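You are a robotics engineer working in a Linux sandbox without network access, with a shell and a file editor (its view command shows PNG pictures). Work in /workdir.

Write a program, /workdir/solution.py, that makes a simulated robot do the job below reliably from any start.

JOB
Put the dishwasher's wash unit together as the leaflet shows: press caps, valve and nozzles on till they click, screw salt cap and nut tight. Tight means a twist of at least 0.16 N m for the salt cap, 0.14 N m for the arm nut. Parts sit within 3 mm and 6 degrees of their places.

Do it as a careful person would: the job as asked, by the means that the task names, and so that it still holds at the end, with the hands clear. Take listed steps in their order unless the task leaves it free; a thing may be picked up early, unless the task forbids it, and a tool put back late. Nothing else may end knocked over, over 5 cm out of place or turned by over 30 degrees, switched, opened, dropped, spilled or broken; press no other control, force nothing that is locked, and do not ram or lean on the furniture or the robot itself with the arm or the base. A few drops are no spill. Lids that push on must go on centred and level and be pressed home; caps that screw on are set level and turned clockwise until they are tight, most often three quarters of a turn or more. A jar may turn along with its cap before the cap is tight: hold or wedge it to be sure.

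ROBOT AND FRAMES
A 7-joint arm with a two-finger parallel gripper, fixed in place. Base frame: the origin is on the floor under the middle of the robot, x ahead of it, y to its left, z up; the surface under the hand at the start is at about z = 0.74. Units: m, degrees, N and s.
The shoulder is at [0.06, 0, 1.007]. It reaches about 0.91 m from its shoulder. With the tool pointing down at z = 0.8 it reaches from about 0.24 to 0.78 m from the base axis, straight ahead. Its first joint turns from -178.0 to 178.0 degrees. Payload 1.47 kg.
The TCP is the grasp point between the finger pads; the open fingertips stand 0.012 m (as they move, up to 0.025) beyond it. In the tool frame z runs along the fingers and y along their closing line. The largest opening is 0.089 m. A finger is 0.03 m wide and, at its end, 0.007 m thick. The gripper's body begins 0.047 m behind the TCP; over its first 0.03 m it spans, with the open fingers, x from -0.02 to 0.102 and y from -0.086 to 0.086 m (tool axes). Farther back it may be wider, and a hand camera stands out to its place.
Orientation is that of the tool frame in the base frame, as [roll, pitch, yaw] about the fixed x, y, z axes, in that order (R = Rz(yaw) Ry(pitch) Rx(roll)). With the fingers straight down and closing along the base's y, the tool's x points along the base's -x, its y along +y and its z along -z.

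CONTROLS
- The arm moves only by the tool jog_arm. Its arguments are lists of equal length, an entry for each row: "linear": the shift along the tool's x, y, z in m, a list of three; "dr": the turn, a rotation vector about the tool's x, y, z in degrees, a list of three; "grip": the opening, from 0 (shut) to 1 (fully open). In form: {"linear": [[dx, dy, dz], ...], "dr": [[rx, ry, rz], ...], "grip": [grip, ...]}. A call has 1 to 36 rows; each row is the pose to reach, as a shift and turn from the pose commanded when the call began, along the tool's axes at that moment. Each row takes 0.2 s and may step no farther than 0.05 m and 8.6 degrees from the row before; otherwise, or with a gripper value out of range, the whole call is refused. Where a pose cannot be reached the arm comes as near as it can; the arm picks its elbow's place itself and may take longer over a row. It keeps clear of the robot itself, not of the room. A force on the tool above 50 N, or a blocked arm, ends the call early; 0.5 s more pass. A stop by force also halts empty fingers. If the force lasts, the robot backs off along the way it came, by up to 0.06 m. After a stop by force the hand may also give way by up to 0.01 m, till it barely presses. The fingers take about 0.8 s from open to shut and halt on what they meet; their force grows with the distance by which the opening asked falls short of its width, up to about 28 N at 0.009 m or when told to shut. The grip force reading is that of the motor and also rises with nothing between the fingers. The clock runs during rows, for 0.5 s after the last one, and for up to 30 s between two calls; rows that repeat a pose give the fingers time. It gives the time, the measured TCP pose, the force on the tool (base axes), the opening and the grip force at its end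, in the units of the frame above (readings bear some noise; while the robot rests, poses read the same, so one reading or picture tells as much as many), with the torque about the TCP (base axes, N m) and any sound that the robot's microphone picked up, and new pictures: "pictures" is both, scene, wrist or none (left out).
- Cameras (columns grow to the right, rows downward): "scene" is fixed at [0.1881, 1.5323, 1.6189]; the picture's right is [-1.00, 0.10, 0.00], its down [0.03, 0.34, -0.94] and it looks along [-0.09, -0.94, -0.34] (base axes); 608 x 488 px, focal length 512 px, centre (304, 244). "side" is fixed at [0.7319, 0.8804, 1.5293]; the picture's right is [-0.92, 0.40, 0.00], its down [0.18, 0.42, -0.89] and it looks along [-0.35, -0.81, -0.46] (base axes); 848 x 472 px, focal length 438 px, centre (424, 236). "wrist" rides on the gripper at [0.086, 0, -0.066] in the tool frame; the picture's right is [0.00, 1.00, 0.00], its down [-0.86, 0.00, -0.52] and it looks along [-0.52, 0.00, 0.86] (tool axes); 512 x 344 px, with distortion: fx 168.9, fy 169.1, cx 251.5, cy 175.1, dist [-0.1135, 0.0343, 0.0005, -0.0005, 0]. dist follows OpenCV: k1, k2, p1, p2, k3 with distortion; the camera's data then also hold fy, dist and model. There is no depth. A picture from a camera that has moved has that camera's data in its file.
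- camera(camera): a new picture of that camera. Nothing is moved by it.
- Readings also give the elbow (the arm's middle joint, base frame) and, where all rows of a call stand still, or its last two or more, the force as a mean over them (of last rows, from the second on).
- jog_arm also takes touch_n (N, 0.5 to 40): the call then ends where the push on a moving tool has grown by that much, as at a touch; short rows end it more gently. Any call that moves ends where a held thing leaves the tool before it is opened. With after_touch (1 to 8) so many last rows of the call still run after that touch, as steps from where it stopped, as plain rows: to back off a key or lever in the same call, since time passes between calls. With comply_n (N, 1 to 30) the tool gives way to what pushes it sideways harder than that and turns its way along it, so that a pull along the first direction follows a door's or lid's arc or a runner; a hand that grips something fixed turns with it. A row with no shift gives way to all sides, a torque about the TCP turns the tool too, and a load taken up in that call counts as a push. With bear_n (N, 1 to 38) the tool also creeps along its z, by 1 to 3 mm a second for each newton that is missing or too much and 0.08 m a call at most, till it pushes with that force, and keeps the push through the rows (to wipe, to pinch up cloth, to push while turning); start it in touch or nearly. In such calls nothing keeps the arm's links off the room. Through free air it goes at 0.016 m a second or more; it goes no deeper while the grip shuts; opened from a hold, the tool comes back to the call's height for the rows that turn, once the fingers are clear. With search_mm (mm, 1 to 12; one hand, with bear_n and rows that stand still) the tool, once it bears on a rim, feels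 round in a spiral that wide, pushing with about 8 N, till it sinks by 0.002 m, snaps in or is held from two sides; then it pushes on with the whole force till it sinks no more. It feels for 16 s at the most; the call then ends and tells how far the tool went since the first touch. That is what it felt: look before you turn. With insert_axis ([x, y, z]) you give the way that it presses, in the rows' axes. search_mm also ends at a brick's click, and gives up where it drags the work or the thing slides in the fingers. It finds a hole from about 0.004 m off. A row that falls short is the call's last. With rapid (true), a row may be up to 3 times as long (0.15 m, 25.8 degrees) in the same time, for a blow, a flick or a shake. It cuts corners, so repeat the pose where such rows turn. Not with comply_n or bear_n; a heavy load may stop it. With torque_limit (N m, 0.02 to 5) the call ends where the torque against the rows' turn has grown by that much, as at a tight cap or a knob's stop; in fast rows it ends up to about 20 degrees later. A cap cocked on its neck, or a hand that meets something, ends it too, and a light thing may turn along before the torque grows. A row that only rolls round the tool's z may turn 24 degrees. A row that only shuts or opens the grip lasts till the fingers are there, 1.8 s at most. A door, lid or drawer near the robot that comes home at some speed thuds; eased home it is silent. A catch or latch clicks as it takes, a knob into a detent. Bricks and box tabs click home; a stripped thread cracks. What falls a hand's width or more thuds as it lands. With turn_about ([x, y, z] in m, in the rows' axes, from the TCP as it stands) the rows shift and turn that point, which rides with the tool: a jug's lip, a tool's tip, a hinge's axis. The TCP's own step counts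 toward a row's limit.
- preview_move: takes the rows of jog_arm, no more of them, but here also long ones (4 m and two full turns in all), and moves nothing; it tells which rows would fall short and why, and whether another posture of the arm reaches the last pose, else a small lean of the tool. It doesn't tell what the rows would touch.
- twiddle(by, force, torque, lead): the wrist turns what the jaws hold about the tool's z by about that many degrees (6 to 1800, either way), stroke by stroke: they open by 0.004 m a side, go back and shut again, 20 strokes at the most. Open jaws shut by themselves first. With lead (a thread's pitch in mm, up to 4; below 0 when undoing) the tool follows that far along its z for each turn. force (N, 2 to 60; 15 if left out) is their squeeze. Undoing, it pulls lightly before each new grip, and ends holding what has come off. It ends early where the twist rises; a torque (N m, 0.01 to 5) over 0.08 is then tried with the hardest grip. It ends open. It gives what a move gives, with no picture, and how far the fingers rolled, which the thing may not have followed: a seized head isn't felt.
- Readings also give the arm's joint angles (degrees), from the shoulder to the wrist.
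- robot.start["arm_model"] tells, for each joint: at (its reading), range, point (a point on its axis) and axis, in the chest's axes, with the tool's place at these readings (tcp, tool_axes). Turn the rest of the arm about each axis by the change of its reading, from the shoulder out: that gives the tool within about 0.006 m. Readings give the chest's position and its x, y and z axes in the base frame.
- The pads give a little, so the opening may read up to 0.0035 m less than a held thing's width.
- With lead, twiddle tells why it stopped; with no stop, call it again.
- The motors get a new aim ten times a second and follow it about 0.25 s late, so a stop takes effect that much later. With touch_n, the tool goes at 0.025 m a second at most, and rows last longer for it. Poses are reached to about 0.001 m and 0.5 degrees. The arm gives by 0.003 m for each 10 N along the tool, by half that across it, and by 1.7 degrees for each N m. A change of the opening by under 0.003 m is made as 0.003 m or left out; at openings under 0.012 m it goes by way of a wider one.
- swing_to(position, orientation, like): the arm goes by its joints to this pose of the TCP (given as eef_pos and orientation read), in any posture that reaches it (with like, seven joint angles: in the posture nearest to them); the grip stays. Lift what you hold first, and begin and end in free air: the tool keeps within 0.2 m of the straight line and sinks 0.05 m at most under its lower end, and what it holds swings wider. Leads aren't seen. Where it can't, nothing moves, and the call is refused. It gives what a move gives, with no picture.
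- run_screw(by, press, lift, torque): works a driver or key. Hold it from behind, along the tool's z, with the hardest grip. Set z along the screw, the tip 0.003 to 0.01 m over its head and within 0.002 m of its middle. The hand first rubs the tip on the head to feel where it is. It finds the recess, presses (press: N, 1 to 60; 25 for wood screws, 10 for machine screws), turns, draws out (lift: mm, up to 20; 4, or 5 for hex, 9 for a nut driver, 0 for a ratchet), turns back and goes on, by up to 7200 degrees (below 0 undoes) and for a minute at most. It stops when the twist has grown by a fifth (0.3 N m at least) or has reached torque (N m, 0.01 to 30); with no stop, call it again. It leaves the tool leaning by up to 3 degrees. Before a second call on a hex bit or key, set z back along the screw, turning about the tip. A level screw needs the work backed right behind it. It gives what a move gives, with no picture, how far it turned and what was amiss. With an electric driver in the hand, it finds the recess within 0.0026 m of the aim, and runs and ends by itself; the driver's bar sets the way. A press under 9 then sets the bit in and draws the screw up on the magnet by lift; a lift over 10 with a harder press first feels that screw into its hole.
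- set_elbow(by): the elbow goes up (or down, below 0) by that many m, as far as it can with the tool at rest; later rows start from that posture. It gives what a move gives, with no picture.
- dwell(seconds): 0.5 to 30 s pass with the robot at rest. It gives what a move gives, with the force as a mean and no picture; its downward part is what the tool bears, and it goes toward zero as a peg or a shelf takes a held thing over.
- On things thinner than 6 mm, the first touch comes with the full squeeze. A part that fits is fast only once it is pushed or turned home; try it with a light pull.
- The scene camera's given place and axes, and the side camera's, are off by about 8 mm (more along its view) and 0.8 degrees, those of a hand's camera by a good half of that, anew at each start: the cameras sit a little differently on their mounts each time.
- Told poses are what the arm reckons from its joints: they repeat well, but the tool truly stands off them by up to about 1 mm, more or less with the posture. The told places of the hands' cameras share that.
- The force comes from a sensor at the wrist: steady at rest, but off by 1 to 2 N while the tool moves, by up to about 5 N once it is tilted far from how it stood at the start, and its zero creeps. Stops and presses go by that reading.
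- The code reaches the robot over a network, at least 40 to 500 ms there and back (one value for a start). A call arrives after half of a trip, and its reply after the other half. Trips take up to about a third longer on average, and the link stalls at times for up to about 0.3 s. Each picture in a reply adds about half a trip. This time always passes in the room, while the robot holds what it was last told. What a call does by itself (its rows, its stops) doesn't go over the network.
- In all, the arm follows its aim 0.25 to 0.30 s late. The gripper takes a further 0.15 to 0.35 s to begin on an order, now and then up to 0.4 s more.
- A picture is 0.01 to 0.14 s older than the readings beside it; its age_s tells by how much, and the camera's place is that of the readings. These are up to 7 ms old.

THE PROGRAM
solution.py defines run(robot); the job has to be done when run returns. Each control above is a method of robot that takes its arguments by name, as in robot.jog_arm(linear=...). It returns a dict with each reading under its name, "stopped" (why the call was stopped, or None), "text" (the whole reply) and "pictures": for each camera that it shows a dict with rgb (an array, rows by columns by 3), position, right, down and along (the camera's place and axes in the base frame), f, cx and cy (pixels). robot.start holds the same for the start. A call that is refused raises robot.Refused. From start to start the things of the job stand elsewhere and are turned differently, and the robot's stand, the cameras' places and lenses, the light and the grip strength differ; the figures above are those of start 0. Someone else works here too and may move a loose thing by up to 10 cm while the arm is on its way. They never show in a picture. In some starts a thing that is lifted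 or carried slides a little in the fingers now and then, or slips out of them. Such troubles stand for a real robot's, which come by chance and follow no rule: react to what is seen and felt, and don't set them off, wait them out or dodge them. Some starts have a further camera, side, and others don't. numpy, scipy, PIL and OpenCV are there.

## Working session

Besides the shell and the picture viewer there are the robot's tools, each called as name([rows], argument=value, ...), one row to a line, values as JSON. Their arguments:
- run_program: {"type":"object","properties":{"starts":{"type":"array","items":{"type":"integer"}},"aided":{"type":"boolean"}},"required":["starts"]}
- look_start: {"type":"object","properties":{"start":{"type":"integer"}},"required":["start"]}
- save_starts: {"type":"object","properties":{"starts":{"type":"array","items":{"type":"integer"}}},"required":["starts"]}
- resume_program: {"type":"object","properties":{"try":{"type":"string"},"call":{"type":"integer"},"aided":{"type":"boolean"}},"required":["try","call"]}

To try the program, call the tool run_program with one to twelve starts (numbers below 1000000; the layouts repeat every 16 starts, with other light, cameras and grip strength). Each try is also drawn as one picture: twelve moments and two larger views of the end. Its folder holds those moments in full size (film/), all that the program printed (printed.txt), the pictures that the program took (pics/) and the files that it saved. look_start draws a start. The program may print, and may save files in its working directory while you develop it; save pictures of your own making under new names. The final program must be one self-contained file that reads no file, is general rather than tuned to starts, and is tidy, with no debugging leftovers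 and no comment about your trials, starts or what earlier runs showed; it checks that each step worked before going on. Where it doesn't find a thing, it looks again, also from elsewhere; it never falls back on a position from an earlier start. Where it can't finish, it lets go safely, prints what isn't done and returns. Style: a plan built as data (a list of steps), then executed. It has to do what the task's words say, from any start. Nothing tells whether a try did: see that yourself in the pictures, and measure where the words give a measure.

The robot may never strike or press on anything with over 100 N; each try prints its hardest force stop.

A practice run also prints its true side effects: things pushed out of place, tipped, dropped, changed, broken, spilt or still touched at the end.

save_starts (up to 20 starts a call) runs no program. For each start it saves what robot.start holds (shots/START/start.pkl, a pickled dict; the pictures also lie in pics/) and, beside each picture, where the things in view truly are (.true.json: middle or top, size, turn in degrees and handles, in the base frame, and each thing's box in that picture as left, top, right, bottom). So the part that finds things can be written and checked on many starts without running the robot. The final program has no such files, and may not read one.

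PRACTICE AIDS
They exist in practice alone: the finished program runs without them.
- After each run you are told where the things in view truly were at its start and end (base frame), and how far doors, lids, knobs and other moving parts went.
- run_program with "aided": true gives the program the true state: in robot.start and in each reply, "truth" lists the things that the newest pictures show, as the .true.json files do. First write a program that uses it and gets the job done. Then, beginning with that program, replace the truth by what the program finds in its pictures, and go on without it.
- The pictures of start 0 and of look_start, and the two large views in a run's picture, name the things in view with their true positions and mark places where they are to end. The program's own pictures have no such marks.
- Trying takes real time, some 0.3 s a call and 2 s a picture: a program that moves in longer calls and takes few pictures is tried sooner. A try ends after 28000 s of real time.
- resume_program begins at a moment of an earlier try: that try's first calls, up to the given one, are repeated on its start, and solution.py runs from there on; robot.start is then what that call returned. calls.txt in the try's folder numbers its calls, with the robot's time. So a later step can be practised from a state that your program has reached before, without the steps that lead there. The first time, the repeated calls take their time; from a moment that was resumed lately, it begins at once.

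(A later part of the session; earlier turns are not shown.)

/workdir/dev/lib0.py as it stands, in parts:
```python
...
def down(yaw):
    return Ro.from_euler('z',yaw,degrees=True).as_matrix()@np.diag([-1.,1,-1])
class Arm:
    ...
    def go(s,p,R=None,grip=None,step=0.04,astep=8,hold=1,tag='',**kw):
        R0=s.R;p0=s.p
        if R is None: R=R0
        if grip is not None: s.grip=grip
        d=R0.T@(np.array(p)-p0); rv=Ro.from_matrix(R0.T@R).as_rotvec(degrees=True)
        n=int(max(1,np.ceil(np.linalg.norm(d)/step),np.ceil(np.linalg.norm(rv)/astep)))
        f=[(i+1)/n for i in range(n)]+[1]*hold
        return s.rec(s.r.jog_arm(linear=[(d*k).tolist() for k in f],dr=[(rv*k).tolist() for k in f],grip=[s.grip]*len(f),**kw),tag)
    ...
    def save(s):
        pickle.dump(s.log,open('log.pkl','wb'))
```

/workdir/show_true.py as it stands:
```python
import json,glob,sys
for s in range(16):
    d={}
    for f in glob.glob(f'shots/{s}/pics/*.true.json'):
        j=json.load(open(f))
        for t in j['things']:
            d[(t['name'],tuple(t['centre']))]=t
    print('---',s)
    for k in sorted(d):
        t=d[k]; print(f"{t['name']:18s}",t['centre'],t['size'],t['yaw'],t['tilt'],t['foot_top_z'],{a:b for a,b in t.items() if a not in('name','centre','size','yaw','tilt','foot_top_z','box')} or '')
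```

View /workdir/runs/003_start96/film.png

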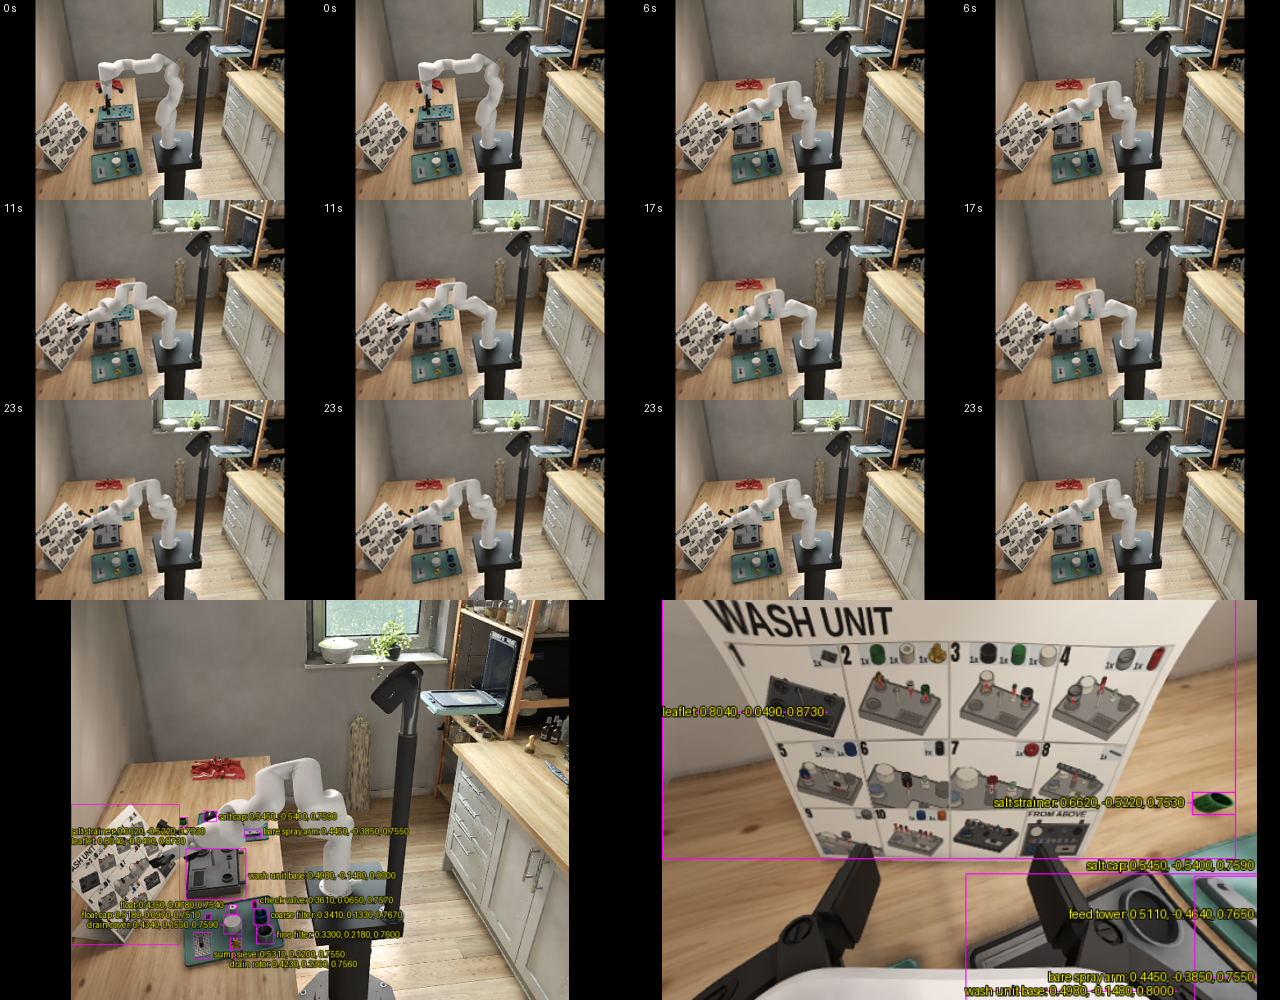

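```bash
cd /workdir; cat > dev/vis0.py <<'E'
import numpy as np,cv2,pickle
def project(c,P):
    d=np.asarray(P)-c['position']
    x=d@c['right'];y=d@c['down'];z=d@c['along']
    x=x/z;y=y/z
    if 'dist' in c:
        k1,k2,p1,p2,k3=c['dist'];r2=x*x+y*y;g=1+k1*r2+k2*r2*r2
        x,y=x*g+2*p1*x*y+p2*(r2+2*x*x),y*g+p1*(r2+2*y*y)+2*p2*x*y
    return np.stack([c['cx']+c['f']*x,c['cy']+c.get('fy',c['f'])*y],-1)
def warp(c,O,ex,ey,w,h,res):
    X,Y=np.meshgrid(np.arange(int(w/res))*res,np.arange(int(h/res))*res)
    uv=project(c,O+X[...,None]*ex+Y[...,None]*ey).astype(np.float32)
    return cv2.remap(c['rgb'],uv[...,0],uv[...,1],cv2.INTER_LANCZOS4)
E
python - <<'E'
import sys;sys.path.insert(0,'dev')
from vis0 import *
L=pickle.load(open('runs/003_start96/log.pkl','rb'))
BL=np.array([0.786,0.172,0.742]);BR=np.array([0.662,-0.228,0.742])
u=(BR-BL)/np.linalg.norm(BR-BL); h=np.array([-u[1],u[0],0]); v=h*0.5+np.array([0,0,.866])
ims=[]
L=[l for l in L if l['tag']=='leaf']
for l,(x,y) in zip(L,[(.05,.22),(.16,.22),(.26,.22),(.37,.22),(.37,.15),(.26,.15),(.16,.15),(.05,.15)]):
    ims.append(warp(l['pictures']['wrist'],BL+u*(x-.07)+v*(y+.06),u,-v,.14,.2 if y<.2 else .13,.0003)[:,:,::-1])
cv2.imwrite('pics/a.png',np.hstack(ims[:4]))
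cv2.imwrite('pics/b.png',np.hstack(ims[4:][::-1]))
E
```

```text
(no output)
```

View /workdir/pics/a.png

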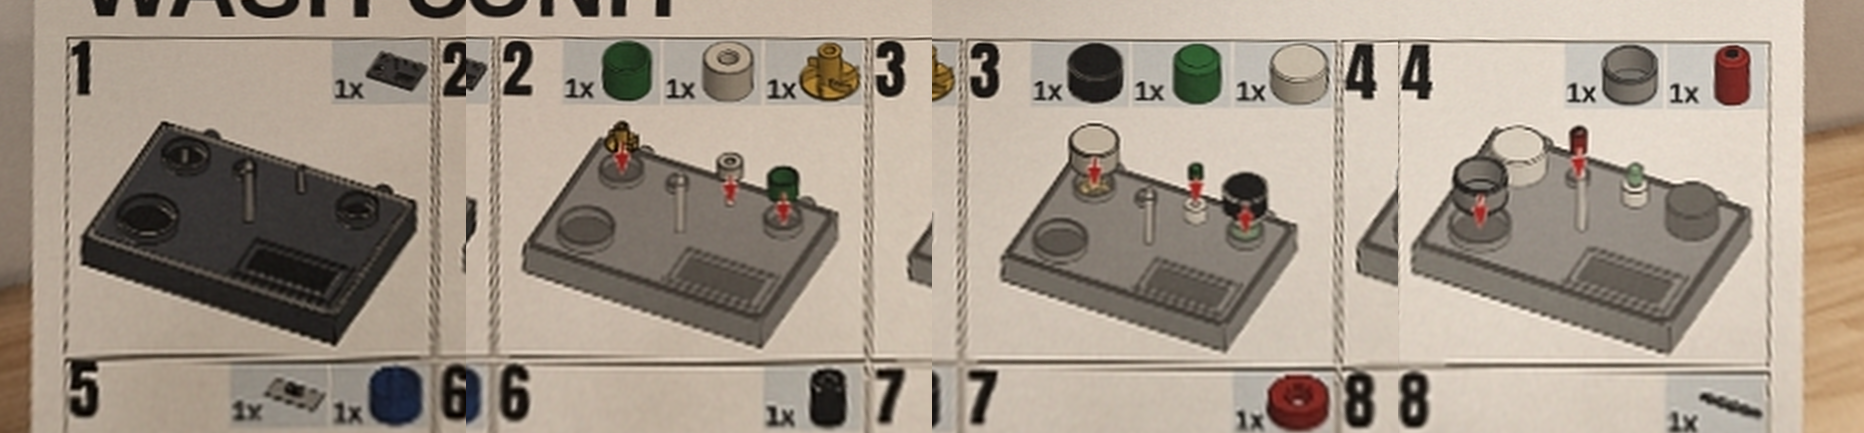

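View /workdir/pics/b.png

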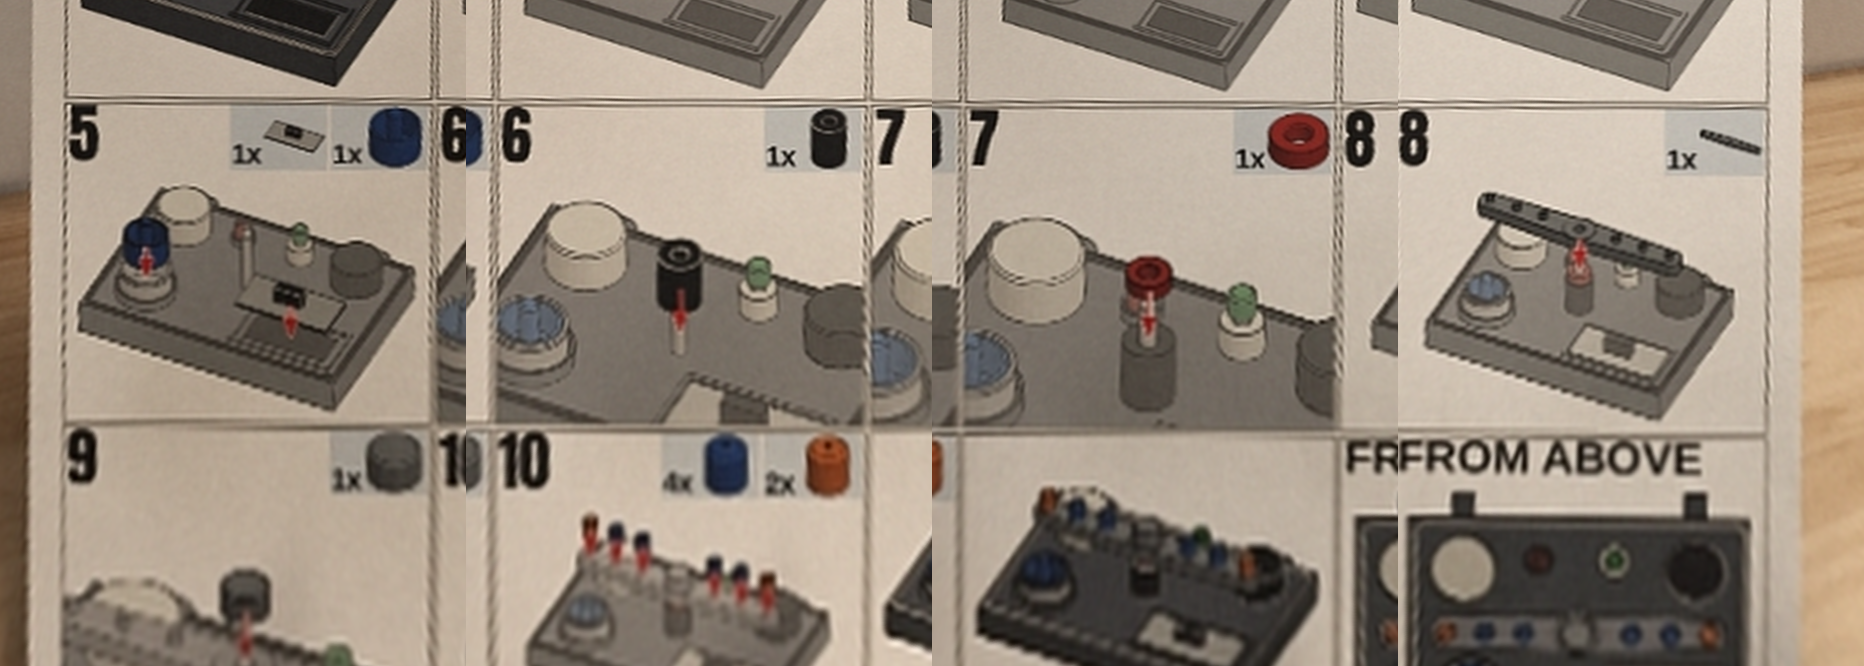

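```bash
cd /workdir
cat dev/lib0.py > solution.py; cat >> solution.py <<'E'
def run(robot):
    a=Arm(robot)
    def view(cam,yaw,tilt=0,tag=''):
        R=down(yaw)@Ro.from_euler('y',tilt,degrees=True).as_matrix()
        p=np.array(cam)-R@np.array([.086,0,-.066])
        o=a.go(p,R,pictures='wrist',tag=tag,hold=2); print(tag,o['eef_pos'],p,o['orientation'],o['joint angles'],o['stopped'])
    a.go([0.5,-0.05,1.1],down(0))
    B=np.array([.498,-.148])
    for yaw in (0,60,120,180,240):
        c=np.array([np.cos(np.radians(yaw)),np.sin(np.radians(yaw))])
        view([*(B-0.07*c),1.0],yaw,tag='base')
    for dx,dy in ((-.06,-.09),(-.06,0),(-.06,.09),(.06,.09),(.06,-.09),(0,0)):
        view([B[0]+dx,B[1]+dy,.955],180,tag='basec')
    view([.45,-.42,1.0],180,tag='tray')
    view([.45,-.42,1.0],90,tag='tray')
    for x,y in ((.52,-.46),(.44,-.47),(.36,-.46),(.36,-.56),(.44,-.57),(.52,-.57),(.62,-.53)):
        view([x,y,.885],90,tag='A')
    view([.45,-.42,1.0],90,tag='tray')
    view([.42,.12,1.0],90,tag='tray')
    for x,y in ((.35,.03),(.43,.04),(.51,.06),(.52,.18),(.43,.2),(.43,.12),(.33,.1),(.33,.19)):
        view([x,y,.89],90,tag='B')
    view([.42,.12,1.0],90,tag='tray')
    a.save()
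E
```

```text
(no output)
```

run_program(starts=[96])

```text
start 96: the program ran to its end; ended at 69 s after 32 calls; force stops 0; side effects: none; picture: runs/004_start96/film.png
truly, at the start (base frame, m): wash unit base middle [0.498, -0.148, 0.8], turned 92.0 degrees; fine filter middle [0.33, 0.218, 0.76], turned -82.0 degrees; coarse filter middle [0.341, 0.133, 0.767], turned -82.0 degrees; sump sieve middle [0.531, 0.22, 0.755], turned -82.0 degrees; drain rotor middle [0.423, 0.236, 0.756], turned -82.0 degrees; float middle [0.435, 0.078, 0.754], turned -82.0 degrees; salt strainer middle [0.662, -0.522, 0.753], turned 114.0 degrees; feed tower middle [0.511, -0.464, 0.765], turned 85.0 degrees; bearing ring middle [0.47, -0.535, 0.749], turned -90.0 degrees; bare spray arm middle [0.445, -0.385, 0.755], turned 0.0 degrees; drain cover middle [0.434, 0.156, 0.759], turned -82.0 degrees; check valve middle [0.361, 0.065, 0.757], turned -82.0 degrees; float cap middle [0.518, 0.097, 0.751], turned -82.0 degrees; salt cap middle [0.545, -0.54, 0.759], turned -90.0 degrees; arm nut middle [0.41, -0.54, 0.753], turned -90.0 degrees; nozzle middle [0.399, -0.476, 0.753], turned 31.0 degrees
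truly, at the end (base frame, m): wash unit base middle [0.498, -0.148, 0.8], turned 92.0 degrees; fine filter middle [0.33, 0.218, 0.76], turned -82.0 degrees; coarse filter middle [0.341, 0.133, 0.767], turned -82.0 degrees; sump sieve middle [0.531, 0.22, 0.755], turned -82.0 degrees; drain rotor middle [0.423, 0.236, 0.756], turned -82.0 degrees; float middle [0.435, 0.078, 0.754], turned -82.0 degrees; salt strainer middle [0.662, -0.522, 0.753], turned 114.0 degrees; feed tower middle [0.511, -0.464, 0.765], turned 85.0 degrees; bearing ring middle [0.47, -0.535, 0.749], turned -90.0 degrees; bare spray arm middle [0.445, -0.385, 0.755], turned 0.0 degrees; drain cover middle [0.434, 0.156, 0.759], turned -82.0 degrees; check valve middle [0.361, 0.065, 0.757], turned -82.0 degrees; float cap middle [0.518, 0.097, 0.751], turned -82.0 degrees; salt cap middle [0.545, -0.54, 0.759], turned -90.0 degrees; arm nut middle [0.41, -0.54, 0.753], turned -90.0 degrees; parts tray middle [0.438, 0.162, 0.746], turned -82.0 degrees
8, -0.148, 0.8891] [ 0.412 -0.148  0.889] [-180.0, 0.0, 0.1] [-44.5, -11.4, 21.4, 142.0, 5.5, 48.7, -27.2] None
tray [0.363, -0.4197, 0.9338] [ 0.364 -0.42   0.934] [180.0, 0.0, -0.2] [-57.0, 10.8, 3.1, 109.3, -0.7, 60.0, -53.4] None
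tray [0.4502, -0.3336, 0.9349] [ 0.45  -0.334  0.934] [-179.9, -0.2, -90.2] [-40.7, 9.8, 0.3, 110.4, -0.2, 59.6, 49.8] None
A [0.5205, -0.3735, 0.8187] [ 0.52  -0.374  0.819] [180.0, 0.2, -89.7] [-42.0, 33.1, 3.4, 96.5, -2.1, 50.6, 52.0] None
A [0.4393, -0.3838, 0.8187] [ 0.44  -0.384  0.819] [180.0, 0.2, -90.1] [-46.8, 24.0, 1.6, 110.9, -0.8, 45.2, 45.3] None
A [0.3603, -0.3739, 0.8185] [ 0.36  -0.374  0.819] [179.9, -0.3, -90.0] [-50.4, 14.4, -0.7, 125.6, -0.1, 39.9, 39.0] None
A [0.36, -0.4747, 0.8192] [ 0.36  -0.474  0.819] [179.9, 0.1, -90.1] [-57.3, 27.6, -0.4, 105.2, 0.3, 47.3, 32.2] None
A [0.4405, -0.4835, 0.8192] [ 0.44  -0.484  0.819] [179.9, 0.1, -90.1] [-51.8, 37.2, 0.0, 89.5, 0.0, 53.5, 38.3] None
A [0.5197, -0.4838, 0.82] [ 0.52  -0.484  0.819] [-179.6, -0.3, -90.0] [-46.6, 47.8, 0.2, 71.2, 0.0, 60.5, 43.5] None
A [0.6202, -0.4438, 0.8183] [ 0.62  -0.444  0.819] [-180.0, 0.2, -89.6] [-38.6, 65.5, 0.3, 39.7, -0.1, 74.9, 51.2] None
tray [0.45, -0.3331, 0.9339] [ 0.45  -0.334  0.934] [179.8, 0.0, -90.1] [-41.9, 10.0, 1.6, 110.2, -0.4, 59.9, 50.0] None
tray [0.4216, 0.2063, 0.9344] [0.42  0.206 0.934] [179.8, 0.0, -90.1] [-14.3, -10.7, 42.2, 131.0, 8.7, 57.4, 112.9] None
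B [0.3501, 0.1155, 0.8235] [0.35  0.116 0.824] [-179.8, -0.1, -90.1] [-11.5, -18.4, 36.0, 159.2, 17.7, 37.0, 98.9] None
B [0.4308, 0.1262, 0.8244] [0.43  0.126 0.824] [-179.8, -0.1, -90.2] [-19.5, -0.8, 38.4, 144.2, 0.6, 36.2, 108.5] None
B [0.5096, 0.1462, 0.8238] [0.51  0.146 0.824] [179.7, 0.0, -89.6] [-16.1, 15.7, 34.7, 126.3, -13.3, 41.8, 117.2] None
B [0.5194, 0.266, 0.8246] [0.52  0.266 0.824] [-179.9, 0.0, -90.0] [-2.5, 26.4, 35.3, 112.6, -20.6, 47.1, 134.2] None
B [0.4303, 0.2863, 0.824] [0.43  0.286 0.824] [-179.9, 0.0, -90.0] [-1.1, 15.4, 39.4, 127.7, -15.0, 41.1, 138.7] None
B [0.4295, 0.206, 0.8239] [0.43  0.206 0.824] [-179.9, 0.0, -90.0] [-9.5, 6.0, 38.5, 137.7, -6.2, 37.6, 123.8] None
B [0.3308, 0.1862, 0.8242] [0.33  0.186 0.824] [179.8, 0.1, -90.1] [-5.8, -15.7, 42.4, 155.8, 17.9, 37.4, 111.2] None
B [0.3296, 0.2763, 0.8243] [0.33  0.276 0.824] [179.7, 0.1, -90.0] [-7.8, -2.4, 53.6, 145.1, 3.7, 36.4, 132.9] None
tray [0.4192, 0.2054, 0.935] [0.42  0.206 0.934] [-179.7, 0.1, -90.0] [-12.6, -11.5, 40.6, 131.8, 8.8, 57.0, 112.8] None
```

```bash
cd /workdir; python - <<'E'
import sys;sys.path.insert(0,'dev')
from vis0 import *
L=pickle.load(open('runs/004_start96/log.pkl','rb'))
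ims=[cv2.resize(l['pictures']['wrist']['rgb'][:,:,::-1],None,fx=1.75,fy=1.75,interpolation=cv2.INTER_CUBIC) for l in L if l['tag']=='basec']
cv2.imwrite('pics/a.png',np.vstack([np.hstack(ims[i*2:i*2+2]) for i in range(3)]))
ims=[cv2.resize(l['pictures']['wrist']['rgb'][:220,60:452,::-1],None,fx=2.3,fy=2.3,interpolation=cv2.INTER_CUBIC) for l in L if l['tag']=='A']
ims=[ims[i] for i in (0,1,2,3,4,6)]
cv2.imwrite('pics/b.png',np.vstack([np.hstack(ims[i*2:i*2+2]) for i in range(3)]))
ims=[cv2.resize(l['pictures']['wrist']['rgb'][:220,60:452,::-1],None,fx=2.3,fy=2.3,interpolation=cv2.INTER_CUBIC) for l in L if l['tag']=='B']
ims=[ims[i] for i in (0,1,3,4,6,7)]
cv2.imwrite('pics/c.png',np.vstack([np.hstack(ims[i*2:i*2+2]) for i in range(3)]))
E
```

```text
(no output)
```

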